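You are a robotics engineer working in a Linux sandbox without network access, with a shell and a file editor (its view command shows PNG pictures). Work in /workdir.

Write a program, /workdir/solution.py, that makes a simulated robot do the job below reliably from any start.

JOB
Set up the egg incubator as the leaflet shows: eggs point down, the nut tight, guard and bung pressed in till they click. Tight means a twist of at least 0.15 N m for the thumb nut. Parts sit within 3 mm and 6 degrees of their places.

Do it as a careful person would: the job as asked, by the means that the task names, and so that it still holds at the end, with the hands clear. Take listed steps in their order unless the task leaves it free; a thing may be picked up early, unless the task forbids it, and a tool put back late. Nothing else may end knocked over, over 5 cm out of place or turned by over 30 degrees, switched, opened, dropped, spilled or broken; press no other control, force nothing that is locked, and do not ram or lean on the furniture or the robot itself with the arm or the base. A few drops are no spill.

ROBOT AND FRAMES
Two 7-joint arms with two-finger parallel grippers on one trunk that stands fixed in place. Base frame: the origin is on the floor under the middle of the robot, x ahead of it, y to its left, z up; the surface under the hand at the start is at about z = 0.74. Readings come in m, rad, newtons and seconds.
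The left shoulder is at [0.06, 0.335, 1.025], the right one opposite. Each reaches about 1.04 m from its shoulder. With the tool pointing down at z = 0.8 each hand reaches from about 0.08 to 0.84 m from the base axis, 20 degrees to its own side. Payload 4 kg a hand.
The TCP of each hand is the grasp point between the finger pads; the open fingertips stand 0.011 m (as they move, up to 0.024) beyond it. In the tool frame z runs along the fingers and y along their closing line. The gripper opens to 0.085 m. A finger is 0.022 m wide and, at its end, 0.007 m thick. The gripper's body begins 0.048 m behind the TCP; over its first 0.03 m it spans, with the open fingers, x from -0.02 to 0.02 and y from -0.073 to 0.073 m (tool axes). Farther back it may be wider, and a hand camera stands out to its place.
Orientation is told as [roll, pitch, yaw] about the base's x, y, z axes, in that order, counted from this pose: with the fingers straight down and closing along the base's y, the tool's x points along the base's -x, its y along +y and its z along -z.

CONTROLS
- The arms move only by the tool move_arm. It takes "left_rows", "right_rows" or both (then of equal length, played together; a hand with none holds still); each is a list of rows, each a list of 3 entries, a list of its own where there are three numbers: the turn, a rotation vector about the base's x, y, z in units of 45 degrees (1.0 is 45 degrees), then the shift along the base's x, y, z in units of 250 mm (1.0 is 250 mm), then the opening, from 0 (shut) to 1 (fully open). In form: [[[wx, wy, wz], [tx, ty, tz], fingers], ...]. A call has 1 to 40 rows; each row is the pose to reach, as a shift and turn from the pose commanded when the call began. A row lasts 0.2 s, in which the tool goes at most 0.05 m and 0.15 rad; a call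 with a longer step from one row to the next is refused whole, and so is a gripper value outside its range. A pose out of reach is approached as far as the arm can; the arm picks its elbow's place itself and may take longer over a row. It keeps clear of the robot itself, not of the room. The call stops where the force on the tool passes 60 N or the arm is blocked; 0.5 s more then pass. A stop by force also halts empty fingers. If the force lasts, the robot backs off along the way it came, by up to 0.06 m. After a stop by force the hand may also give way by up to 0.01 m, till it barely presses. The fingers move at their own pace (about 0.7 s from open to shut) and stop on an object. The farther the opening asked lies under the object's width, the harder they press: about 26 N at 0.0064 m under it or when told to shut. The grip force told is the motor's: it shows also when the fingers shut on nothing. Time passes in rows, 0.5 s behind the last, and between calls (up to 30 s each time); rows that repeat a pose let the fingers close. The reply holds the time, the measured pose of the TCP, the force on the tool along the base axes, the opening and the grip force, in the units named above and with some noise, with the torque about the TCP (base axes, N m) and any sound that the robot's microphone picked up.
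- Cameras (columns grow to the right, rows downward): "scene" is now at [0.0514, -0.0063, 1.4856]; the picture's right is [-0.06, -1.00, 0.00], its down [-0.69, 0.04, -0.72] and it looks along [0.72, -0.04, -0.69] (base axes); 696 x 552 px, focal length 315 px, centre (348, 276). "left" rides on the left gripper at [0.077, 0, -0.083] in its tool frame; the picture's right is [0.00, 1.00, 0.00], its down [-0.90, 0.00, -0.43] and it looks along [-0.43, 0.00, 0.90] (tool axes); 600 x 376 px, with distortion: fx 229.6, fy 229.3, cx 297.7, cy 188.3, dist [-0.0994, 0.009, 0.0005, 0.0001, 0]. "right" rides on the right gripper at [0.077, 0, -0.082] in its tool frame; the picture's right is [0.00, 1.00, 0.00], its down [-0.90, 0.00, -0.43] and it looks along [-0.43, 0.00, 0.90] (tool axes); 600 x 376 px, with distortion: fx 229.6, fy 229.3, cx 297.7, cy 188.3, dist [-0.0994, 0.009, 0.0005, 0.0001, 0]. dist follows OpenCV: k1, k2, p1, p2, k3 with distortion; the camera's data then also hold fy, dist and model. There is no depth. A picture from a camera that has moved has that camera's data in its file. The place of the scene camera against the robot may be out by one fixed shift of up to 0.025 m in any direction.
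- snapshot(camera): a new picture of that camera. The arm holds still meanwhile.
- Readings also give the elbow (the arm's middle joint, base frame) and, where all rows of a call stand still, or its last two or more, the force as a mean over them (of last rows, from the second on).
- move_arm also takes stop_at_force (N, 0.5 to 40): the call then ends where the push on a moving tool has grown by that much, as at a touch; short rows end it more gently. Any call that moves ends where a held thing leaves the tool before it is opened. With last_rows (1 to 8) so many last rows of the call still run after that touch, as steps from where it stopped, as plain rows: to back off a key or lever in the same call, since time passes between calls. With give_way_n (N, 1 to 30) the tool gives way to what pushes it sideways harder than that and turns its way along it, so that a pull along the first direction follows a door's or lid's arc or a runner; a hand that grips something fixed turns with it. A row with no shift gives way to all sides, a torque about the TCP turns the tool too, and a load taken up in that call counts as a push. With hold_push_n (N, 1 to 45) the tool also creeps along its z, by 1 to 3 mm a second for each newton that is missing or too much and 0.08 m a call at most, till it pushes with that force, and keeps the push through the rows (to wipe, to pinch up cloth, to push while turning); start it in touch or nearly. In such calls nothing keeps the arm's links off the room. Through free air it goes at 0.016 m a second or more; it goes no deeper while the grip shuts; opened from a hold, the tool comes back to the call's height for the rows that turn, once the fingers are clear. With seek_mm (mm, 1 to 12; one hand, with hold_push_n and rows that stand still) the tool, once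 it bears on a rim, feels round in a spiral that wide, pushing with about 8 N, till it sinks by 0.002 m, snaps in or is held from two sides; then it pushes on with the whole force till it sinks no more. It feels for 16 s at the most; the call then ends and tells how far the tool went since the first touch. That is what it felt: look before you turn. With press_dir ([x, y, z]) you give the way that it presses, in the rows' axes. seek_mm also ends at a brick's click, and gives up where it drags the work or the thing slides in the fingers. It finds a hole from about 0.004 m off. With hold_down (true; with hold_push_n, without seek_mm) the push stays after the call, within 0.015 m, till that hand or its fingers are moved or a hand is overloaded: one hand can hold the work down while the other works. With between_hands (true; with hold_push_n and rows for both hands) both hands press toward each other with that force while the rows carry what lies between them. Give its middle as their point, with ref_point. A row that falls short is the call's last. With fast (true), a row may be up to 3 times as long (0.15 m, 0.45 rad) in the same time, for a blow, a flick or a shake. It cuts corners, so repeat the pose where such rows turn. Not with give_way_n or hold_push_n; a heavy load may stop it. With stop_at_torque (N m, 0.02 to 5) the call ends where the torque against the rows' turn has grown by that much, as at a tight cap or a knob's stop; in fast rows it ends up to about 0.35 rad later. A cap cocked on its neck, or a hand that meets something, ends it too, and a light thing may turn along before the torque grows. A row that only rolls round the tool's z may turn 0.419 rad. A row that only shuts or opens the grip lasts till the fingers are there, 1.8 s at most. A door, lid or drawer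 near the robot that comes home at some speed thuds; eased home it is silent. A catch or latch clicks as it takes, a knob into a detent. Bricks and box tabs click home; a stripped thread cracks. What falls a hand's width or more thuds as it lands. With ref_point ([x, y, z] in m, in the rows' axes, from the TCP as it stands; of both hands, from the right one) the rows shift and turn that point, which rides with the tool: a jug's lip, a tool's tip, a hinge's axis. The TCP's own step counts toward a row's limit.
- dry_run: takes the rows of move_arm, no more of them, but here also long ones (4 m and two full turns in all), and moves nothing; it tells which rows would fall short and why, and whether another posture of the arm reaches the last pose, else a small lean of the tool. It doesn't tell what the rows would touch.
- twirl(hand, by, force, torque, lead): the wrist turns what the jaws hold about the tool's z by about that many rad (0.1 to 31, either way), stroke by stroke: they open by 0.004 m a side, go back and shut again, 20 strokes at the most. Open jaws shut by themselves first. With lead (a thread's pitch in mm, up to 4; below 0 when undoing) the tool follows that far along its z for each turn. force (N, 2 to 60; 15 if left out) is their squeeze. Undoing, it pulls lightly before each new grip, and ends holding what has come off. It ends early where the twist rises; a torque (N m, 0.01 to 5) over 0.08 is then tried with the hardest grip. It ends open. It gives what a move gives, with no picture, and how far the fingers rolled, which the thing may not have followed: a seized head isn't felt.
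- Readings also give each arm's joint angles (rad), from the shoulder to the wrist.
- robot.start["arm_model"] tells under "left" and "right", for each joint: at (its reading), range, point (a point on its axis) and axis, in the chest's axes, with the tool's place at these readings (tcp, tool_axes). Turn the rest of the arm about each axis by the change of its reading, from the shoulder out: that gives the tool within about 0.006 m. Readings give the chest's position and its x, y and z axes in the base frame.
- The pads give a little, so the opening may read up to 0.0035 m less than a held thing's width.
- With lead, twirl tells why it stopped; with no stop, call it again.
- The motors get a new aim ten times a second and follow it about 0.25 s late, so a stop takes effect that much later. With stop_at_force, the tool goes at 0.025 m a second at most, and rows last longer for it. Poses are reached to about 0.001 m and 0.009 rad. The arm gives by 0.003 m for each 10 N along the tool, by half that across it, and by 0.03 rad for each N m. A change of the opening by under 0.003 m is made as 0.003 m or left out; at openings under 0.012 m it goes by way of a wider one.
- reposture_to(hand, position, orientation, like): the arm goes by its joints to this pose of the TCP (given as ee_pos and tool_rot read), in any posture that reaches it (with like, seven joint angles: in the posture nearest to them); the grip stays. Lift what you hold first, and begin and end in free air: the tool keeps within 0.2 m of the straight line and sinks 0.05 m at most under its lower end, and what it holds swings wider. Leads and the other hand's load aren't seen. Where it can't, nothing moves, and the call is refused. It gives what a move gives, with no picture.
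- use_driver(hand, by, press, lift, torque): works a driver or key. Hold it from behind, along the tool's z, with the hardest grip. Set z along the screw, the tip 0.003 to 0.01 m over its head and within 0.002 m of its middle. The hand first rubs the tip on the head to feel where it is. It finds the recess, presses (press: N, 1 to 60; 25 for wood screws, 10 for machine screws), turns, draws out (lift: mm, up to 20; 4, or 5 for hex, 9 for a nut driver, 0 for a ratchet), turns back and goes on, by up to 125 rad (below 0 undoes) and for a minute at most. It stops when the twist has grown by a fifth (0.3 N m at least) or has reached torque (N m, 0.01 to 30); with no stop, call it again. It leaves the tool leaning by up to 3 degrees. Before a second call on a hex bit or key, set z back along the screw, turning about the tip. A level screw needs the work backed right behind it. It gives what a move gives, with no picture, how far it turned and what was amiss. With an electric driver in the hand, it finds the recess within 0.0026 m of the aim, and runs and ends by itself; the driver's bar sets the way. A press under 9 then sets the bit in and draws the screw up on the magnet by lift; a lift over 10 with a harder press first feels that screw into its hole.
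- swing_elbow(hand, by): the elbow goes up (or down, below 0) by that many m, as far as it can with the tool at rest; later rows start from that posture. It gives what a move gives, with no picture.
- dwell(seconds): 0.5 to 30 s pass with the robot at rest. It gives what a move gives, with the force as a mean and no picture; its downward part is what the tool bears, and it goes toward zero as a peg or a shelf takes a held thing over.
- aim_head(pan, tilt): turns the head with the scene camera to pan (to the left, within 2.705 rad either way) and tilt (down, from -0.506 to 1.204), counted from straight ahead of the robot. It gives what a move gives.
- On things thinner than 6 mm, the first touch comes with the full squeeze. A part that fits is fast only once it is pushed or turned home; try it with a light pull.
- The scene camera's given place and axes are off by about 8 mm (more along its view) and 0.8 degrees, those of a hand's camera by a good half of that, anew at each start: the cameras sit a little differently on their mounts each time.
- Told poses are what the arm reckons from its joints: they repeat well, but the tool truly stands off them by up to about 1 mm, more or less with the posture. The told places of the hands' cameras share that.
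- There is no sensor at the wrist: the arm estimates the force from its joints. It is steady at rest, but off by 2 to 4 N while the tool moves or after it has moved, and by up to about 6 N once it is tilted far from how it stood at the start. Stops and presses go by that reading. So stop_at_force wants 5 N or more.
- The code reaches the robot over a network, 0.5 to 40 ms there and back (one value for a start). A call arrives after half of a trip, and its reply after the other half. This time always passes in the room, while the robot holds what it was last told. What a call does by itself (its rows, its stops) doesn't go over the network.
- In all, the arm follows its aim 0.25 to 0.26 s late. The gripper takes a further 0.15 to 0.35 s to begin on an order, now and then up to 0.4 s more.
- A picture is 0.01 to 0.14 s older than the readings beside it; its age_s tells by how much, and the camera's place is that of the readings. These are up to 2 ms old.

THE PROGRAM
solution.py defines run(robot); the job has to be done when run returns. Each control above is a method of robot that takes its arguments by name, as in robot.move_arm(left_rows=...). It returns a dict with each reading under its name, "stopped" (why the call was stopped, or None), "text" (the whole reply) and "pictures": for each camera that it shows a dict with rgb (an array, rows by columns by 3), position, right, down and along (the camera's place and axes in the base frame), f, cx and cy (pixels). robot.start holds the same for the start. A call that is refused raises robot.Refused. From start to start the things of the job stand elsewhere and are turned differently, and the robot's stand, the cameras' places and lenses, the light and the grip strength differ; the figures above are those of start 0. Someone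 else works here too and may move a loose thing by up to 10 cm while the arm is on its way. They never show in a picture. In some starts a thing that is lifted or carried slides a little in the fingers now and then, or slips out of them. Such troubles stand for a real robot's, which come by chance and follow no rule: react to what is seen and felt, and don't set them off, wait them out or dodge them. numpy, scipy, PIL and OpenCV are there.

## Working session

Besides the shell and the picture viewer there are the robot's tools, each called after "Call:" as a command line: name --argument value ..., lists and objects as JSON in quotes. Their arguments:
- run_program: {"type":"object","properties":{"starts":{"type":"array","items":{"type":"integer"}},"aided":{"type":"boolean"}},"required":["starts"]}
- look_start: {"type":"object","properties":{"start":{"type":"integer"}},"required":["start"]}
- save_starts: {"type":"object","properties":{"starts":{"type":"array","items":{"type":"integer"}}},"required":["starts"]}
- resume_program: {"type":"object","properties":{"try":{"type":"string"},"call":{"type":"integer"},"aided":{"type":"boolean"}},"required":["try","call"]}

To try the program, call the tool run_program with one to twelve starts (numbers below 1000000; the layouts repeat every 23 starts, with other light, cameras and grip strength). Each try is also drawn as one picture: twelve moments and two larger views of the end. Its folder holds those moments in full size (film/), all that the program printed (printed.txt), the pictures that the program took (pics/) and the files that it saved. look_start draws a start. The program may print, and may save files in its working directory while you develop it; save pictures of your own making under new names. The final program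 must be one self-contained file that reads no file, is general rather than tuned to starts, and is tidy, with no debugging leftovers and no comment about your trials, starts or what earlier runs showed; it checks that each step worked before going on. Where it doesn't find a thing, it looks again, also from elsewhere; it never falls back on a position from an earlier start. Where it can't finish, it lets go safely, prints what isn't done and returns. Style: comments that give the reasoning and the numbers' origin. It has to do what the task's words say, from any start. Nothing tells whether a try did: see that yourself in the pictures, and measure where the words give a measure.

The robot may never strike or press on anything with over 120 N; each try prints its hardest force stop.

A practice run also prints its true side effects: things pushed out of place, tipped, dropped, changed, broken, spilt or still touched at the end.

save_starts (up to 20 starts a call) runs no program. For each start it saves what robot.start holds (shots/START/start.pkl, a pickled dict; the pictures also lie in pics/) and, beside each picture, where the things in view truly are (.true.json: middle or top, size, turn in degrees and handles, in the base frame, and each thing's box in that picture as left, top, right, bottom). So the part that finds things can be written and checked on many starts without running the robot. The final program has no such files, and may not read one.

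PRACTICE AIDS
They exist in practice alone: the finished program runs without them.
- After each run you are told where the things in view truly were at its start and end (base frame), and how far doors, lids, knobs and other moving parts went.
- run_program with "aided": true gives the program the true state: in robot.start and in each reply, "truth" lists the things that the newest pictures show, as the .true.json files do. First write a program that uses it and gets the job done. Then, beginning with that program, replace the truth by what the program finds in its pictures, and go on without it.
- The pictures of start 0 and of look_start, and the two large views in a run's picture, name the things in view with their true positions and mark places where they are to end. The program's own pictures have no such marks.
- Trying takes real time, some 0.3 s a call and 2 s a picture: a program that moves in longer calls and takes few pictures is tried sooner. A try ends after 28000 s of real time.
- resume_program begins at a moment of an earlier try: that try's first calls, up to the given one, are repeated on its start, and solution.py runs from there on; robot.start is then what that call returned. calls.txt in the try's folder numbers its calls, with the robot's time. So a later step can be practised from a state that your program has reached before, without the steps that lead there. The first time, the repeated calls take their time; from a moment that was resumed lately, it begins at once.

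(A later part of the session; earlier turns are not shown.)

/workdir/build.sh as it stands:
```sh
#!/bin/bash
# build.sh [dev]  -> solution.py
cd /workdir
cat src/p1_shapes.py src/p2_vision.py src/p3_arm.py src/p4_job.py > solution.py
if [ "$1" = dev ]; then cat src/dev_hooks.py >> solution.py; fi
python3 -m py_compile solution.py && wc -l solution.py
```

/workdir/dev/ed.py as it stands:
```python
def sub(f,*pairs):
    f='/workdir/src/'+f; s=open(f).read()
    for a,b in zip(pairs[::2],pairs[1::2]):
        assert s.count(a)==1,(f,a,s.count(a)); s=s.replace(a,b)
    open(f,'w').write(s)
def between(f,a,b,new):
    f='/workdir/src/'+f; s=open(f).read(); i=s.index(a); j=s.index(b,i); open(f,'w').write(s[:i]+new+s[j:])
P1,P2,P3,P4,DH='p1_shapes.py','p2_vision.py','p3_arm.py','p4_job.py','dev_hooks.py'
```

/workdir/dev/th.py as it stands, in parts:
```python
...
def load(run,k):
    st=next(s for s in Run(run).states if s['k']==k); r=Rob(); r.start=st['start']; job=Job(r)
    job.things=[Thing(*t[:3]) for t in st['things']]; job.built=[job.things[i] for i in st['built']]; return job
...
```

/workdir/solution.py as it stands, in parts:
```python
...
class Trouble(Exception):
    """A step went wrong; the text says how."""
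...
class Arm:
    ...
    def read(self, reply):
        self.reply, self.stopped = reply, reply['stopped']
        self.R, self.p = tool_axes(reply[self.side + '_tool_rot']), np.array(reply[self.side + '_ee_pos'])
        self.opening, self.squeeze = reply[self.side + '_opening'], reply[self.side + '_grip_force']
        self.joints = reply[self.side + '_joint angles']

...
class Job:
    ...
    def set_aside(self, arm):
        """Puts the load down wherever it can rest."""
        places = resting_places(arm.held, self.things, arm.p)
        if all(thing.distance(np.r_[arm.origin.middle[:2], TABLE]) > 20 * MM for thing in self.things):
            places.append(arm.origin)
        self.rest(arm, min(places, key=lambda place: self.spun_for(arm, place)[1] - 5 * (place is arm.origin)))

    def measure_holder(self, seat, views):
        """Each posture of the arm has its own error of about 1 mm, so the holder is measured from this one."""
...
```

```bash
cd /workdir && sed -n 300,540p src/p2_vision.py
```

```text
def rate(thing, views, others=()):
    """The share of the visible outline that the pictures confirm; thing.seen is the share that is visible."""
    good = count = total = 0
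    for view in views:
        edges = Edges(view, thing, others)
        offsets, weights = edges.measure(2)
        good += np.sum(weights * np.exp(-0.5 * (offsets / 0.9) ** 2) * edges.colour_match())
        count, total = count + len(offsets), total + edges.total
    thing.score, thing.seen, thing.evidence = good / (count + 5), count / max(total, 1), good - 0.35 * count
    return thing.score


def outline_shift(view, thing, moved):
    """By how many pixels (root mean square) the visible outline of a thing shifts if it takes another pose."""
    edges = Edges(view, thing, [])
    uv = view.project((edges.points - thing.p) @ thing.R @ moved.R.T + moved.p)
    return np.sqrt(np.sum(np.sum((uv - edges.uv) * edges.normals, 1) ** 2) / (len(uv) + 1))


def slide(thing, views, others, radius):
    """Slides the thing over a grid on the table to where its outlines meet the most edges; returns that merit."""
    step = max(radius / 9, 1.0 * MM)
    grid = np.mgrid[-radius:radius + step / 2:step, -radius:radius + step / 2:step].reshape(2, -1).T
    merit, count = np.zeros(len(grid)), 0
    for view in views:
        edges = Edges(view, thing, others)
        blur = float(np.clip(np.round(0.5 * step * view.focal[0] / np.linalg.norm(thing.middle - view.p)), 1, 3))
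        count += len(edges.uv)
        for outline, chosen in edges.groups:
            n = edges.normals[chosen]
            uv = edges.uv[chosen] + np.einsum('nij,gj->gni', edges.motion[chosen][..., :2], grid)
            gx, gy = [lookup(g, uv).reshape(uv.shape[:2] + (-1,)) for g in view.slopes(outline.channel, blur)]
            across, along = gx * n[:, :1] + gy * n[:, 1:], gx * n[:, 1:] - gy * n[:, :1]
            across = np.linalg.norm(across, axis=2) if gx.shape[2] > 1 else -outline.sign * across[..., 0]
            value = np.tanh(np.maximum(across - 0.7 * np.linalg.norm(along, axis=2), 0) * blur / 6)
            if outline.colour:
                value *= 0.25 + 0.75 * lookup(view.colour(outline.colour), uv - 2.5 * outline.sign * n)
            merit += value.sum(1)
    thing.shift(np.r_[grid[np.argmax(merit)], 0])
    return merit.max() / (count + 10)


CELL = 3 * MM
AREA = np.moveaxis(np.mgrid[0.18:1.05:CELL, -0.85:0.75:CELL], 0, -1)
REACH = np.hypot(AREA[..., 0], np.abs(AREA[..., 1]) - 0.335) < 0.98        # of a leaning tool, from either shoulder


def top_map(views, colour, height):
    """The colour seen from above on a level plane, over AREA; steep and near views count most."""
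    points = np.dstack([AREA, np.full(AREA.shape[:2], TABLE + height)])
    total, weights = np.zeros(AREA.shape[:2]), np.zeros(AREA.shape[:2])
    for view in views:
        uv, away = view.project(points), points - view.p
        weight = (0.3 * np.abs(away[..., 2]) / np.sum(away ** 2, 2)) ** 3
        weight = np.minimum(weight, 1) * view.shows(points, 2) * lookup(view.free_of_hand(), uv)
        total += weight * lookup(view.colour(colour), uv)
        weights += weight
    return (total / (weights + 2e-3)).astype(np.float32)


def around(point, radius):
    return np.linalg.norm(AREA - point[:2], axis=2) < radius


def find_table(views):
    """The cells of AREA that are on the table: on three sides its colour ends at a rim, all along a straight line."""
    plain, (x, y) = top_map(views, 'table', 0) > 0.5, (AREA[:, 0, 0], AREA[0, :, 1])
    ends = y[(plain[(x > 0.25) & (x < 0.8)].mean(0) < 0.1) & (np.abs(y) > 0.4)]
    front = x[(plain[:, np.abs(y) < 0.45].mean(1) < 0.1) & (x < 0.3)].max(initial=x[0])
    right, left = ends[ends < 0].max(initial=y[0]), ends[ends > 0].min(initial=y[-1])
    return (x > front + 10 * MM)[:, None] & (y > right + 10 * MM) & (y < left - 10 * MM)


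def match_patch(picture, area, inside, border, yaws, count, spacing):
    """The best places (merit, xy, yaw) in an area for a patch with colour at inside(x, y), none at border(x, y)."""
    span = np.arange(-80, 81) * CELL
    x, y = np.meshgrid(span, span, indexing='ij')
    merit, which = np.full(area.shape, -1.0), np.zeros(area.shape)
    for yaw in yaws:
        u, v = np.cos(yaw) * x + np.sin(yaw) * y, np.cos(yaw) * y - np.sin(yaw) * x
        plus, minus = inside(u, v), border(u, v) & ~inside(u, v)
        cut = min(np.argmax((plus | minus).any(0)), np.argmax((plus | minus).any(1)))
        kernel = (plus / plus.sum() - minus / minus.sum())[cut:161 - cut, cut:161 - cut]
        match = cv2.filter2D(picture, -1, kernel.astype(np.float32), borderType=cv2.BORDER_CONSTANT)
        better = area & (match > merit)
        merit[better], which[better] = match[better], yaw
    found = []
    for _ in range(count):
        cell = np.unravel_index(np.argmax(merit), merit.shape)
        found.append((merit[cell], AREA[cell], which[cell]))
        merit[around(AREA[cell], spacing)] = -1
    return found


def covered(things, height):
    """The cells of AREA that these things stand on."""
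    mask = np.zeros(AREA.shape[:2], bool)
    for thing in things:
        near = around(thing.middle, thing.shape.radius)
        points = np.c_[AREA[near], np.full(near.sum(), TABLE + height)]
        mask[near] |= thing.distance(points) < 2 * MM
    return mask


def best_views(views, point, count=3):
    """The views that show a point best: from near, and clear of the fingers."""
    ring = point + circle(0, 0, 0, 0.02, 6)
    merits = [np.mean(view.shows(ring) * lookup(view.free_of_hand(), view.project(ring)))
              / np.linalg.norm(point - view.p) for view in views]
    return [views[k] for k in np.argsort(merits)[::-1][:count] if merits[k] > 0.3 * max(merits)]


def guesses(kind, xy, yaw, things):
    """The poses that a thing seen at about xy may have, each with whether it is free to slide."""
    if len(SHAPES[kind].patch) == 4:
        return [(resting(kind, xy, yaw + flip), True) for flip in (0, np.pi)[:1 if kind in ('stand', 'block') else 2]]
    poses = []
    for rest in RESTS.get(kind, [None]):
        lying = rest is not None and 0 < rest[0] < 180
        poses += [(resting(kind, xy, a, rest), True) for a in np.arange(0, 360, 20 if lying else 360) * DEG]
    return poses + [(seat, False) for seat in holder_seats(kind, things) if np.linalg.norm(seat.p[:2] - xy) < 30 * MM]


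def identify(kind, xy, yaw, views, things, lift):
    """The pose near xy that fits the views best, as a list that is empty if there is none."""
    views = best_views(views, np.r_[xy, TABLE + SHAPES[kind].patch[1] * MM], 4 if SHAPES[kind].radius > 0.1 else 3)
    if not views:
        return []
    near = [t for t in things if np.linalg.norm(t.middle[:2] - xy) < t.shape.radius + SHAPES[kind].radius + 0.1]
    ranked = []
    for thing, free in guesses(kind, xy, yaw, near):
        thing.shift(lift * UP)
        merit = slide(thing, views, near, (14 if free else 3) * MM)
        if not free or all(t.distance(thing.middle) > 7 * MM for t in near):
            ranked.append((merit, thing))
    ranked.sort(key=lambda entry: -entry[0])
    # The best of each way to rest is fitted, and the runner-up too, since a lying thing may lie end for end.
    best_of_rest = {(round(t.tilt, 1), round(t.middle[2], 3)): t for _, t in ranked[::-1]}
    finalists = [t for m, t in ranked if m > 0.6 * ranked[0][0] and t in best_of_rest.values()]
    for thing in list(finalists):
        if 0.5 < thing.tilt < np.pi - 0.5:
            finalists.append(thing.copy())
            finalists[-1].shift(np.zeros(3), UP * np.pi)
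    for thing in finalists:
        fit(thing, views, near)
    # Things stand upright far more often than not, so another pose has to fit clearly better.
    return sorted(finalists, key=lambda t: t.evidence * (1.08 if t.tilt < 0.1 else 1))[-1:]


# The least score that confirms a thing where it is expected. Glass and wood give only part of their outline;
# nut and thermometer have no colour of their own, so shadows fit them more easily.
ENOUGH = {'cover': 0.3, 'stand': 0.3, 'base': 0.35, 'block': 0.35, 'nut': 0.45, 'thermometer': 0.46}
# Among many places some fit by chance, so a search has to do better by this much: from afar, and from close by.
FROM_AFAR, FROM_NEAR = 0.18, 0.08


def enough(thing, margin=0):
    return thing.score > ENOUGH.get(thing.kind, 0.42) + margin


def sure(thing, margin):
    """Whether a search has found the thing; a mere sliver of outline fits any edge."""
    return enough(thing, margin) and thing.seen > 0.3


def patches(kind, views, things, area, count, lift):
    """The best places (merit, xy, yaw) for a kind's coloured patch, apart from the known things."""
    colour, height, half_x, *half_y = SHAPES[kind].patch
    a = half_x * MM
    picture = top_map(views, colour, height * MM + lift)
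    holders = {'egg': 'stand', 'thermometer': 'block'}.get(kind)
    picture[covered([t for t in things if t.kind != holders], lift + 5 * MM)] = 0
    picture[covered([t for t in things if t.kind == kind], lift + height * MM)] = 0
    if not half_y:
        return match_patch(picture, area, lambda u, v: np.hypot(u, v) < a, lambda u, v: np.hypot(u, v) < a + 12 * MM,
                           [0.0], count, 1.5 * a)
    # Seen at a slant, the walls of a big thing widen its patch by some 15 mm, so its border has to be wider still.
    b = half_y[0] * MM
    border = max(15 * MM, b / 2)
    return match_patch(picture, area, lambda u, v: (np.abs(u) < a) & (np.abs(v) < b),
                       lambda u, v: (np.abs(u) < a + border) & (np.abs(v) < b + border),
                       np.arange(0, 180, 3) * DEG, count, 1.5 * a)


def search(kind, views, things, area, count=1, lift=0):
    """The best places in an area, `lift` above the table, for `count` things of a kind, and up to two runners-up."""
    seeds = patches(kind, views, things, area, count + (7 if kind == 'thermometer' else 4), lift)
    seeds = [(xy, yaw) for merit, xy, yaw in seeds if merit > max(0.08, 0.3 * seeds[0][0])]
    if kind == 'thermometer':
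        # In its block it shows its dial, and little steel.
        seeds = [(seat.p[:2], 0) for seat in holder_seats(kind, things)] + seeds
    found = []
    for xy, yaw in seeds:
        if sum(t.score > 0.65 for t in found) < count:
            found += identify(kind, xy, yaw, views, things + [t for t in found if t.score > 0.55], lift)
    found.sort(key=lambda t: -t.score)
    return [t for k, t in enumerate(found)
            if all(np.linalg.norm(t.middle - better.middle) > 30 * MM for better in found[:k])][:count + 2]


def fit_leaning(thing, views, others):
    """A copy of the thing, fitted as if it might rest on others in any way."""
    thing = thing.copy()
    fit_either_end(thing, views, others, (12, 8, 6, 4, 2.5, 1.5), loose(10, 10, 10, 10))
    if thing.points[:, 2].min() < TABLE - 4 * MM:
        thing.score = thing.evidence = 0
    return thing


def search_leaning(kind, views, things, area):
    """The best pose for a plate or cover that has fallen onto other things, as a list that may be empty.

    Pictures from different sides agree on its coloured patch only at the right height. Every tilt is tried there.
    """
    height = SHAPES[kind].patch[1] * MM
    (merit, xy, yaw), lift = max(((patches(kind, views, [], area, 1, lift)[0], lift)
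                                  for lift in np.arange(10, 80, 15) * MM), key=lambda seed: seed[0][0])
    point, ranked = np.r_[xy, TABLE + lift + height], []
    views = best_views(views, point)
    leans = np.vstack([circle(0, 0, 0, tilt * DEG, n) for tilt, n in ((0, 1), (11, 6), (22, 10), (33, 12))])
    for lean, flip in itertools.product(leans, (0, np.pi) if merit > 0.1 else ()):
        R = turn(lean) @ turn(UP * (yaw + flip))
        thing = Thing(kind, R, point - R @ UP * height)
        ranked.append((slide(thing, views, [], 18 * MM), thing))
    finalists = [fit_leaning(thing, views, things) for _, thing in sorted(ranked, key=lambda entry: -entry[0])[:6]]
    return sorted(finalists, key=lambda thing: thing.score)[-1:]


def find_leaflet(views):
    """The leaflet's lower edge is the long line where the table turns white, at the far side."""
    merit, xy, yaw = match_patch(top_map(views, 'white', 5 * MM), AREA[..., 0] > 0.6,
                                 lambda u, v: (u > 0) & (u < 20 * MM) & (np.abs(v) < 0.21),
                                 lambda u, v: (u > -20 * MM) & (u < 20 * MM) & (np.abs(v) < 0.235),
                                 np.arange(-20, 21, 2) * DEG, 1, 0)[0]
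    return [Thing('leaflet', turn(UP * yaw) @ turn([0, 24 * DEG, 0]), np.r_[xy, TABLE])] if merit > 0.25 else []
```

```bash
cd /workdir && cat src/p3_arm.py
```

```text
# ---------------------------------------------------------------------------------------------------------------
# Moving
# ---------------------------------------------------------------------------------------------------------------

DOWN = np.diag([-1.0, 1.0, -1.0])                       # the tool's axes at roll = pitch = yaw = 0
UPPER_ARM, FOREARM, WRIST = 0.4208, 0.3143, 0.3095      # between the joints of arm_model, and on to the TCP
FULL_OPENING = 85 * MM
ROW_SHIFT, ROW_TURN = 0.042, 0.13                       # a little under what one row may take
SIGHT = np.linspace([77, 0, -83], [15, 0, -10], 8) * MM     # the camera's line of sight to the fingertips
HOVER = 70 * MM                                         # from this high the camera's axis meets the grasp point
PARKED = 0.445, 0.98                                    # so far out and so high, the upper arm leans by 0.35 rad


def tool_axes(angles):
    return Rotation.from_euler('xyz', angles).as_matrix() @ DOWN


def tool_angles(R):
    return Rotation.from_matrix(R @ DOWN).as_euler('xyz')


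def rotation_between(R0, R1):
    return Rotation.from_matrix(R1 @ R0.T).as_rotvec()


def dot(a, b):
    return np.sum(a * b, -1)


def barrier(x, easy, limit):
    """A cost that is 0 up to `easy`, grows to 1 at `limit` and is infinite beyond."""
    return np.where((x - limit) * (limit - easy) > 0, np.inf, ramp(x, easy, limit) ** 2)


def crowding(R, p, points, things):
    """The cost of the hand's points being near things, at each of the poses (R, p); infinite at a touch."""
    world = points @ R.transpose(0, 2, 1) + p[:, None]
    cost = np.where(world[..., 2].min(1) < TABLE + 2.5 * MM, np.inf, 0.0)
    for thing in things:
        near = np.isfinite(cost) & (np.linalg.norm(p - thing.middle, axis=1) < thing.shape.radius + 0.2)
        if near.any():
            gap = thing.gap(world[near], 25 * MM).min(1)
            cost[near] += np.where(gap < 1.5 * MM, np.inf, 5 * (np.exp(-gap / (5 * MM)) - np.exp(-5)))
    return cost


def clearance(R, p, points, things):
    """How far the hand's points are from anything, and from the table, at each of the poses (R, p)."""
    world = points @ R.transpose(0, 2, 1) + p[:, None]
    height = world[..., 2].min(1) - TABLE
    return np.min([thing.gap(world).min(1) for thing in things] + [height], 0), height


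class Arm:
    """One arm with its gripper and camera. R and p are the tool's pose as last told."""

    def __init__(self, robot, side):
        self.robot, self.side, self.camera = robot, side, Camera()
        self.outward = 1 if side == 'left' else -1
        start = robot.start
        self.shoulder = start['chest position'] + np.dot(start['arm_model'][side]['point'][1], start['chest axes'])
        self.read(start)
        self.asked = min(self.opening, FULL_OPENING)
        self.load = None        # the thing in the fingers, in the tool's frame
        self.width = self.grasp = self.illusion = self.origin = None      # of that grip: see Job.take
        self.parked = self.clicked = self.dropped = False

    def read(self, reply):
        self.reply, self.stopped = reply, reply['stopped']
        self.R, self.p = tool_axes(reply[self.side + '_tool_rot']), np.array(reply[self.side + '_ee_pos'])
        self.opening, self.squeeze = reply[self.side + '_opening'], reply[self.side + '_grip_force']
        self.joints = reply[self.side + '_joint angles']

    def call(self, control, **arguments):
        self.parked = False
        try:
            reply = getattr(self.robot, control)(**arguments)
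        except self.robot.Refused as refusal:
            raise Trouble(f'the {self.side} arm refused to move ({refusal})')
        self.read(reply)
        self.dropped |= 'left the tool' in (self.stopped or '')
        self.clicked |= any(line.startswith('heard') and ('snap' in line or 'click' in line)
                            for line in reply['text'].splitlines())

    @property
    def held(self):
        return self.load.moved(self.R, self.p)

    def look(self):
        picture = self.robot.snapshot(camera=self.side)['pictures'][self.side]
        return View(picture, self.camera, self.R, self.p, self.opening, self.load and self.held)

    def posture(self, R, p):
        """For tool poses, with the elbow at its highest: how far the wrist is from the shoulder, and the joints."""
        y, z = R[..., 1], R[..., 2]
        wrist = p - WRIST * z - self.shoulder
        span = np.linalg.norm(wrist, axis=-1)
        heading = np.arctan2(wrist[..., 1], wrist[..., 0])
        elbow = np.arccos(np.clip((span ** 2 - UPPER_ARM ** 2 - FOREARM ** 2) / (2 * UPPER_ARM * FOREARM), -1, 1))
        rise = np.arcsin(wrist[..., 2] / span)
        rise = rise + np.arctan2(FOREARM * np.sin(elbow), UPPER_ARM + FOREARM * np.cos(elbow))
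        level = np.stack([np.cos(heading), np.sin(heading), 0 * heading], -1)
        forearm = level * np.cos(rise - elbow)[..., None] + UP * np.sin(rise - elbow)[..., None]
        hinge, across = np.cross(forearm, z), np.cross(UP, level)
        roll = np.arctan2(dot(np.cross(across, hinge), forearm), dot(across, hinge))
        bend = np.arccos(np.clip(dot(forearm, z), -1, 1))
        twist = np.arctan2(dot(np.cross(hinge, y), z), -dot(hinge, y))
        return span, heading, np.pi / 2 - rise, elbow, roll, bend, twist

    def strain(self, R, p):
        """The cost of holding the tool at these poses; the limits leave room for the elbow to be elsewhere."""
        span, heading, _, _, roll, bend, twist = self.posture(R, p)
        return (3 * barrier(span, 0.68, 0.728) + barrier(span, 0.42, 0.3)
                + 2 * barrier(-self.outward * heading, 35 * DEG, 62 * DEG)      # across the trunk
                + 2 * barrier(bend, 1.75, 1.96) + 2 * barrier(bend * np.cos(roll), 0.7, 0.25)
                + 2 * barrier(np.abs(twist), 1.9, 2.7))

    def effort(self, R, p, points, things):
        """The cost of working at these poses, coming from straight above."""
        cost = self.strain(R, p) / 2 + self.strain(R, p + HOVER * UP) / 2
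        # An upright tool sees best, and level jaws don't press a thing into what it stands on.
        cost += 3 * barrier(np.arccos(np.clip(-R[:, 2, 2], -1, 1)), 0, 56 * DEG)
        cost += 3 * barrier(np.abs(R[:, 2, 1]), 0, np.sin(32 * DEG))
        possible = np.isfinite(cost)
        cost[possible] += crowding(R[possible], p[possible], points, things)
        sight = SIGHT @ R.transpose(0, 2, 1) + p[:, None]
        cost += 5 * np.any([thing.gap(sight).min(1, initial=1) < 3 * MM for thing in things], 0)
        return cost

    def follow(self, poses, **options):
        """Plays poses that are one row apart; tells whether the tool came to the last."""
        while poses:
            # A row's turn counts from where its call began, so a call has to end before half a turn.
            axes = [self.R] + [R for R, _ in poses[:40]]
            turned = np.cumsum([np.linalg.norm(rotation_between(a, b)) for a, b in zip(axes, axes[1:])])
            part, poses = poses[:np.sum(turned < 2.8)], poses[np.sum(turned < 2.8):]
            rows = [[(rotation_between(self.R, R) / (45 * DEG)).tolist(), ((p - self.p) / 0.25).tolist(),
                     self.asked / FULL_OPENING] for R, p in part]
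            self.call('move_arm', **{self.side + '_rows': rows}, **options)
            R, p = part[-1]
            short, askew = np.linalg.norm(p - self.p), np.linalg.norm(rotation_between(self.R, R))
            if self.stopped or short > 6 * MM or askew > 0.02:
                return False
        return True

    def move(self, R, p, step=20 * MM, **options):
        """Goes straight to a pose, `step` in each row."""
        shift, rotation = p - self.p, rotation_between(self.R, R)
        count = int(max(np.linalg.norm(shift) / step, np.linalg.norm(rotation) / (step * ROW_TURN / ROW_SHIFT))) + 1
        shares = np.r_[np.arange(1, count + 1) / count, 1]
        return self.follow([(turn(rotation * s) @ self.R, self.p + shift * s) for s in shares], **options)

    def descend(self, R, p, heights):
        """Comes down over p by stages. Each takes out the error of the last, and the joints keep their sense,
        whereas going back and forth would leave up to 1 mm of play each time."""
        for height in heights:
            self.move(R, p + height * UP)

    def rise(self, by=HOVER):
        """Goes straight up, and draws in toward the shoulder if the arm is too short for that."""
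        p = self.p + by * UP
        inward = unit((self.shoulder - p) * [1, 1, 0])
        while by > 0 and self.posture(self.R, p)[0] > 0.732:
            p = p + 2 * MM * inward
        return self.move(self.R, p, 15 * MM)

    def press(self, R, p, travel, force):
        """Presses straight down on something that the fingertips touch at p, and that may sink by `travel`.

        The joints give. On a rigid top d m from the shoulder, the tool lags its aim by (0.33 + 1.1 d^2) mm a newton,
        and outward by a third of that. The aim leads by as much, or the force would be 20 degrees off the vertical.
        """
        away = (p - self.shoulder) * [1, 1, 0]
        lag = (0.33 + 1.1 * away @ away) * MM * (UP + unit(away) / 3)
        # The rows go on for 5 N more, so that it is the force that ends the call.
        self.move(R, p - travel * UP - (force + 5) * lag, 1.2 * MM, stop_at_force=force)

    def set_opening(self, opening):
        self.asked = float(np.clip(opening, 0, FULL_OPENING))
        self.follow([(self.R, self.p)])

    def points(self):
        """Points on the hand and on its load, in the tool's frame."""
        points = [hand_points(self.opening)[::2], hand_points(self.asked)[1::2]]
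        if self.load:
            shape = self.load.shape
            points += [skin(c, h, 15 * MM) @ self.load.R.T + self.load.p for c, h in zip(shape.centres, shape.halves)]
        return np.vstack(points)

    def route(self, R, p, things):
        """The cheapest of some ways to a pose: up, across while turning, and down, drawn in as far as is needed."""
        start, change = tool_angles(self.R), tool_angles(R) - tool_angles(self.R)
        # The last joint can't pass half a turn either way, which decides the way round for the yaw.
        (_, heading, *_), (_, new_heading, *_, twist) = self.posture(self.R, self.p), self.posture(R, p)
        expected = twist + self.outward * self.joints[6] + new_heading - heading
        change[2] = expected + wrap(change[2] - expected)
        points = self.points()
        slow = 2 if self.load else 1        # a load goes at 0.1 m/s, since one that slips out rolls on at its speed
        ends, best = np.array([self.p, p]), (np.inf, None)
        inward = unit((self.shoulder - ends) * [1, 1, 0])
        leeway = np.maximum(np.linalg.norm(self.shoulder - ends, axis=1) - 0.35, 0)
        for detour, lift, draw in sorted((lift + draw / 2, lift, draw) for lift in (0, 0.02, 0.04, 0.07, 0.1, 0.14, 0.2)
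                                         for draw in (0, 0.03, 0.07, 0.12, 0.2)):
            if 20 * detour >= best[0]:
                break
            corner = ends + inward * np.minimum(draw, leeway)[:, None]
            corner[:, 2] = np.maximum(ends[:, 2], ends[:, 2].min() + lift)
            angles, places, crossing = [], [], []
            for a, b, s0, s1 in ((self.p, corner[0], 0, 0), (corner[0], corner[1], 0, 1), (corner[1], p, 1, 1)):
                count = max(slow * np.linalg.norm(b - a) / ROW_SHIFT, np.abs(change).sum() * (s1 - s0) / ROW_TURN)
                if count > 0.02:
                    # Each leg's last pose comes twice, so that the arm doesn't cut the corner.
                    s = np.r_[np.arange(1, int(count) + 2) / (int(count) + 1), 1][:, None]
                    angles.append(start + change * (s0 + (s1 - s0) * s)), places.append(a + (b - a) * s)
                    crossing += [s1 > s0] * len(s)
            if not places:
                return [(R, p)]
            axes, places = tool_axes(np.vstack(angles)), np.vstack(places)
            span, _, upper, _, roll, bend, _ = self.posture(axes, places)
            gap, height = clearance(axes, places, points, things)
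            # Something may have been moved unseen, so the way across passes over the tallest loose thing, an egg.
            low = height[crossing].min(initial=1)
            cost = (20 * detour + 40 * np.exp(-gap.min() / (8 * MM)) + 8 * np.exp(-gap / (10 * MM)).sum() / slow
                    + 8 * ramp(low, 80 * MM, 50 * MM) + 100 * max(0.1 - upper.min(), 0)       # see unwind
                    + 10 * ramp(span, 0.715, 0.74).max() ** 2 + 50 * (span > 0.735).sum()
                    + 10 * ramp(bend, 1.85, 2.05).max() ** 2 + 10 * ramp(bend * np.cos(roll), 0.5, 0.1).max() ** 2)
            if gap.min() > 2 * MM and cost < best[0]:
                best = cost, list(zip(axes, places))
        if best[1] is None:
            raise Trouble(f'there is no free way for the {self.side} hand')
        return best[1]

    def travel(self, R, p, things):
        """Goes to a pose over the things. The controller lets the elbow drift, which may leave the tool short."""
        for _ in range(4):
            if clearance(self.R[None], self.p[None], self.points(), things)[0] < 4 * MM:
                self.rise(25 * MM)
        for retry in range(3):
            if retry == 2 or self.joints[1] < -0.1:
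                self.unwind(things)
            elif retry == 1:
                self.call('swing_elbow', hand=self.side, by=0.1)
            arrived = self.follow(self.route(R, p, things))
            self.check_load()
            if arrived:
                return
        raise Trouble(f'the {self.side} arm did not reach {np.round(p, 2)}')

    def aside(self, distance, height):
        """An upright tool pose out of the other arm's way, this far from the shoulder, with the wrist untwisted."""
        heading = self.outward * 40 * DEG
        xy = self.shoulder[:2] + distance * np.array([np.cos(heading), np.sin(heading)])
        return tool_axes([0, 0, heading + np.pi]), np.r_[xy, height]

    def park(self, things):
        if not self.parked:
            self.travel(*self.aside(*PARKED), things)
            self.parked = True

    def unwind(self, things):
        """Gives the arm its usual posture back.

        Where the upper arm is upright, joints 1 and 3 share an axis. Passing there, the shoulder may flip over, after
        which joint 1 runs into its end; and only there can it be turned back without the tool swinging wide.
        """
        self.follow(self.route(*self.aside(0.3, 1.03), things))
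        self.check_load()
        self.call('swing_elbow', hand=self.side, by=0.2)
        R, p = self.aside(*PARKED)
        _, heading, upper, elbow, _, bend, _ = self.posture(R, p)
        with contextlib.suppress(Trouble):      # if this is refused, the present posture may still do
            self.call('reposture_to', hand=self.side, position=p.tolist(), orientation=tool_angles(R).tolist(),
                      like=[float(q) for q in (-self.outward * heading, upper, 0, elbow, 0, bend, 0)])

    def lost_load(self):
        """Empty fingers go on to the opening asked, where the motor's force ends unless they are shut."""
        return self.load is not None and (self.dropped or self.squeeze < 4 or self.opening < self.width - 4.5 * MM)

    def check_load(self):
        if self.lost_load():
            raise Trouble(f'the {self.load.kind} slipped out of the fingers')


# ---------------------------------------------------------------------------------------------------------------
# Choosing how to take and set down a thing
# ---------------------------------------------------------------------------------------------------------------

# Where a kind is gripped (mm): the place on its axis, its width there, how far past it the fingertips should reach.
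# The second places on pot, nut and bung keep the fingers off the table when such a part has fallen upside down.
GRIPS = {'pot': [((0, 0, 26), 46, 12), ((0, 0, 13), 46, 9)], 'guard': [((0, 0, 19), 16, 7)],
         'plate': [((-31, 0, 22), 16, 12)], 'nut': [((0, 0, 15), 26, 6), ((0, 0, 9.5), 26, 6)],
         'egg': [((0, 0, EGG_WAIST), 42.6, 9)], 'cover': [((0, 0, 80), 12, 8)],
         'bung': [((0, 0, 14), 26.6, 5), ((0, 0, 7.5), 26.6, 6)],
         'thermometer': [((0, 0, 39.7), 30, 5), ((0, 0, 14), 3.2, 6)]}
# A part that has rolled against something leaves no room for a finger beside it, but can be taken by its ends.
# Of the thermometer it is the ends of the head, with one finger above the stem.
END_GRIPS = {'pot': ((0, 0, 18), 36, 9), 'nut': ((0, 0, 11), 22, 9), 'egg': ((0, 0, 28.5), 56.5, 9),
             'bung': ((0, 0, 10), 20, 9), 'thermometer': ((0, 0, 39.7), 13.5, -4)}
SPINS = np.arange(0, 360, 15) * DEG
ROOM = 12 * MM, 7 * MM      # how much wider than a thing the fingers open to take it, and to let it go


def is_round(kind):
    return kind not in ('plate', 'cover')


class Holds:
    """All the ways to hold a kind of thing, as tool poses in its frame, indexed by [way, spin about its axis].

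    If they can, the jaws close across the thing's axis: then the tool can lean without tilting the thing.
    """

    def __init__(self, kind):
        spins = np.array([0, np.pi]) if kind == 'cover' else SPINS
        grips = [(*grip, 0, pitch, k) for k, grip in enumerate(GRIPS[kind]) for pitch in np.arange(-180, 180, 7.5)]
        if kind in END_GRIPS:
            grips += [(*END_GRIPS[kind], roll, 0, 4) for roll in (-90, 90)]
        ways = [(np.array(centre) * MM, width * MM, depth * share * MM, roll * DEG, pitch * DEG,
                 cost + 3 * (1 - share) ** 2)
                for centre, width, depth, roll, pitch, cost in grips for share in (1, 0.65, 0.35)]
        self.centre, self.width, depth, roll, self.pitch, cost = map(np.array, zip(*ways))
        angles = np.stack(np.broadcast_arrays(roll[:, None], self.pitch[:, None], spins), -1)
        self.R = tool_axes(angles.reshape(-1, 3)).reshape(len(ways), len(spins), 3, 3)
        beyond = depth - np.array([finger_reach(width) for width in self.width])
        self.p = self.centre[:, None] + self.R[..., 2] * beyond[:, None, None]
        self.cost = np.repeat(cost[:, None], len(spins), 1)
        if kind == 'plate':
            # Jaws that close along the plate keep it from tipping about its post, and the camera then sees past
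            # its side; over its long end the camera would see nothing else.
            self.cost += 2 * self.R[..., 0, 0] ** 2 + 3 * ramp(self.R[..., 0, 0], 0.3, 0.7)
        for way, width in enumerate(self.width):
            # The hand must be clear of the rest of the thing; for a round thing one spin tells for all.
            some = slice(1) if is_round(kind) else slice(None)
            world = open_hand(width, ROOM[1]) @ self.R[way, some].transpose(0, 2, 1) + self.p[way, some, None]
            self.cost[way] += np.where(SHAPES[kind].distance(world).min(1) < 1.5 * MM, np.inf, 0)

    def efforts(self, arms, thing, others, room):
        """The cost of each hold on the thing where it is, indexed by [arm, way, spin]."""
        R, p = thing.R @ self.R, thing.p + self.p @ thing.R.T
        cost = np.full((len(arms),) + self.cost.shape, np.inf)
        for width in np.unique(self.width):
            chosen = np.isfinite(self.cost) & (self.width == width)[:, None] & (R[..., 2, 2] < -0.5)
            for k, arm in enumerate(arms):
                cost[k][chosen] = arm.effort(R[chosen], p[chosen], open_hand(width, room), others)
        return cost


@functools.lru_cache(None)
def open_hand(width, room):
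    """The hand's points around a thing; the fingertips are taken as far out as they come when they close."""
    return hand_points(width + room) + UP * (finger_reach(width) - finger_reach(width + room))


holds_of = functools.lru_cache(None)(Holds)


class Plan:
    """The best hand and hold to bring a thing to a goal, given the efforts at both ends."""

    def __init__(self, arms, thing, goal, taking, setting):
        holds = holds_of(thing.kind)
        total = taking + holds.cost + (setting.min(2, keepdims=True) if is_round(thing.kind) else setting)
        total += np.array([0.3 * arm.parked for arm in arms])[:, None, None]
        k, way, spin = np.unravel_index(np.argmin(total), total.shape)
        self.thing, self.goal, self.arm, self.cost = thing, goal, arms[k], total[k, way, spin]
        self.R, self.p = holds.R[way, spin], holds.p[way, spin]
        self.width, self.centre = holds.width[way], holds.centre[way]

    def tool(self):
        return self.thing.R @ self.R, self.thing.p + self.thing.R @ self.p


def free_spots(thing, others, near, count):
    """Roomy places on the table, well within both arms' reach, from `near` outward."""
    grid = np.mgrid[0.32:0.63:0.02, -0.5:0.36:0.02, TABLE + 0.015:TABLE + 1].reshape(3, -1).T
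    room = np.min([other.distance(grid) for other in others], 0) - thing.shape.radius
    merit = np.where(room > 15 * MM, np.minimum(room, 0.09) - 0.12 * np.linalg.norm(grid - near, axis=1), -np.inf)
    spots = []
    while len(spots) < count and np.isfinite(merit.max()):
        spots.append(grid[np.argmax(merit), :2])
        merit[np.linalg.norm(grid[:, :2] - spots[-1], axis=1) < 0.15] = -np.inf
    return spots


def resting_places(thing, others, near):
    """Poses in which the thing can be put down for a fresh grip."""
    places = []
    for xy in free_spots(thing, others, near, 3):
        for tilt, height in RESTS.get(thing.kind, [(0, thing.shape.middle[2] / MM)]):
            # It is put down upright, on its side, or as it is; but an egg isn't stood on its point on the bare table.
            if 75 < tilt <= 90 or (abs(tilt * DEG - thing.tilt) < 0.2 if tilt else thing.kind != 'egg'):
                turnable = 0 < tilt < 180 or not is_round(thing.kind)
                places += [resting(thing.kind, xy, yaw, (tilt, height)) for yaw in (SPINS[::3] if turnable else [0])]
    return places + holder_seats(thing.kind, others)


def plan_move(arms, parts, goals, things, failed):
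    """The best next move toward getting one of the parts into one of the goals (the first is preferred).

    Where no single hold serves at both ends, the move ends at a resting place from which the next one can.
    Holds like the failed ones, tool poses (R, p), are shunned. There is no plan if no part can be taken.
    """
    holds = holds_of(parts[0].kind)

    def efforts(thing, part, room):
        return holds.efforts(arms, thing, [t for t in things if t is not part], room)

    @functools.lru_cache(None)
    def setting(k, inside):
        # A part that is in the incubator already, but badly, isn't in its own way.
        cost = efforts(goals[k].released(), inside, ROOM[1]) + goals[k].reluctance
        if goals[k].kind == 'thermometer':
            cost += 1.5 * ramp(holds.pitch, 5 * DEG, 30 * DEG)[:, None]     # the head would hide the stem
        return cost

    def shunned(part):
        return sum(8 * (np.sum(part.R @ holds.R * R, (2, 3)) > 1 + 2 * np.cos(40 * DEG))
                   for R, p in failed if np.linalg.norm(p - part.middle) < 60 * MM)

    def onward(part, taking):
        inside = part if any(np.linalg.norm(part.p - goal.p) < 0.15 for goal in goals) else None
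        best = None
        for k, goal in enumerate(goals):
            plan = Plan(arms, part, goal, taking, setting(k, inside))
            best = plan if best is None or plan.cost < best.cost else best
            if best.cost < 5:
                break
        return best

    for room in ROOM:
        takings = [efforts(part, part, room) + shunned(part) for part in parts]
        plans = [onward(part, taking) for part, taking in zip(parts, takings)]
        for k, part in enumerate(parts):
            # An awkward direct move is weighed against two easy ones, but not while another part goes easily.
            if plans[k].cost > 12 and (part.tilt > 0.5 or min(plan.cost for plan in plans) > 12):
                for place in resting_places(part, [t for t in things if t is not part], (part.p + goals[0].p) / 2):
                    there = efforts(place, part, ROOM[0])
                    plan = Plan(arms, part, place, takings[k], there)
                    if plan.cost + 4 < plans[k].cost:
                        # If no move leads on from there either, it still helps that the part is more upright,
                        # or at least out in the open somewhere else.
                        righted, elsewhere = part.tilt - place.tilt, np.linalg.norm(part.p - place.p) > 0.08
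                        hope = 40 if righted > 0.7 else 80 if righted > -0.7 and elsewhere else np.inf
                        plan.cost += 4 + min(onward(part, there).cost, hope)
                        plans[k] = min(plans[k], plan, key=lambda p: p.cost)
        # Lying parts go first: the tool has to lean to set them upright, which takes room.
        best = min(plans, key=lambda plan: plan.cost - 20 * (plan.thing.tilt > 0.5))
        if np.isfinite(best.cost):
            best.room = room
            return best
    return None
```

```bash
cd /workdir; echo; grep -H "slipped out" runs/*/printed.txt | sed 's/runs\///; s/\/printed.txt//' | awk '{print $1,$3,$4}' | tr '\n' ';' | cut -c1-4000; echo; grep -l "FAULT drop guard" runs/*/log.txt | wc -l; grep -l "FAULT drop plate" runs/*/log.txt | wc -l
```

```text
010_start2:Trying the plate;010_start2: Trouble(f'the {arm.load.kind};010_start2:<run_path>.Trouble: plate slipped;013_start9:Setback: cover slipped;014_start1:Setback: cover slipped;014_start10:Setback: pot slipped;014_start10:Setback: nut slipped;014_start10:Setback: egg slipped;014_start10:Setback: egg slipped;014_start5:Setback: pot slipped;014_start5:Setback: egg slipped;014_start5:Setback: egg slipped;014_start5:Setback: egg slipped;014_start9:Setback: pot slipped;015_start10:Setback: egg slipped;016_start14:Setback: egg slipped;016_start16:Setback: guard slipped;016_start22:Setback: egg slipped;016_start22:Setback: egg slipped;017_start12:Setback: guard slipped;017_start12:Setback: nut slipped;017_start12:Setback: egg slipped;017_start12:Setback: egg slipped;017_start12:Setback: egg slipped;017_start12:Setback: cover slipped;017_start12:Setback: bung slipped;017_start12:Setback: thermometer slipped;017_start22:Setback: pot slipped;017_start22:Setback: guard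 slipped;017_start22:Setback: nut slipped;017_start22:Setback: egg slipped;017_start22:Setback: egg slipped;017_start22:Setback: egg slipped;017_start22:Setback: egg slipped;017_start22:Setback: bung slipped;017_start22:Setback: thermometer slipped;017_start24:Setback: pot slipped;017_start24:Setback: plate slipped;017_start27:Setback: nut slipped;017_start27:Setback: egg slipped;017_start27:Setback: egg slipped;017_start27:Setback: egg slipped;017_start27:Setback: cover slipped;017_start30:Setback: guard slipped;017_start30:Setback: plate slipped;017_start30:Setback: egg slipped;017_start30:Setback: egg slipped;017_start30:Setback: egg slipped;017_start30:Setback: egg slipped;017_start30:Setback: bung slipped;017_start30:Setback: thermometer slipped;017_start38:Setback: pot slipped;017_start38:Setback: nut slipped;017_start38:Setback: egg slipped;017_start38:Setback: egg slipped;017_start38:Setback: egg slipped;017_start38:Setback: egg slipped;018_start0:Setback: cover slipped;018_start0:Setback: cover slipped;018_start13:Setback: plate slipped;018_start13:Setback: plate slipped;018_start13:Setback: cover slipped;018_start13:Setback: cover slipped;018_start15:Setback: plate slipped;018_start15:Setback: plate slipped;018_start15:Setback: cover slipped;018_start15:Setback: cover slipped;018_start18:Setback: plate slipped;018_start18:Setback: plate slipped;018_start18:Setback: cover slipped;018_start18:Setback: cover slipped;018_start2:Setback: cover slipped;018_start2:Setback: cover slipped;018_start3:Setback: plate slipped;018_start3:Setback: plate slipped;018_start3:Setback: cover slipped;018_start3:Setback: cover slipped;018_start8:Setback: plate slipped;018_start8:Setback: cover slipped;018_start8:Setback: cover slipped;020_start101:Setback: egg slipped;020_start105:Setback: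 cover slipped;024_start106:Setback: cover slipped;024_start107:Setback: egg slipped;027_start114:Setback: egg slipped;028_start120:Setback: bung slipped;028_start120:Setback: bung slipped;028_start122:Setback: egg slipped;028_start122:Setback: thermometer slipped;029_start122:Setback: thermometer slipped;030_start122:Setback: thermometer slipped;033_start130:Setback: egg slipped;035_start136:Setback: cover slipped;

3
7
```

```bash
cd /workdir && python3 - <<'E'
exec(open('dev/ed.py').read())
sub(P4,
"""            places.append(arm.origin)
""","""            places.append(arm.origin)
        if not places:
            raise Trouble(f'there is no room to put the {arm.load.kind} down')
""")
E
./build.sh && awk 'length>120{print FILENAME": "FNR}' solution.py; grep -n -i -E "trial|debug|start [0-9]|open\(|pickle|truth" solution.py; python3 -m pyflakes solution.py 2>/dev/null; rm -rf src_038; cp -r src src_038; cp solution.py solution_038.py
```

```text
1918 solution.py
```

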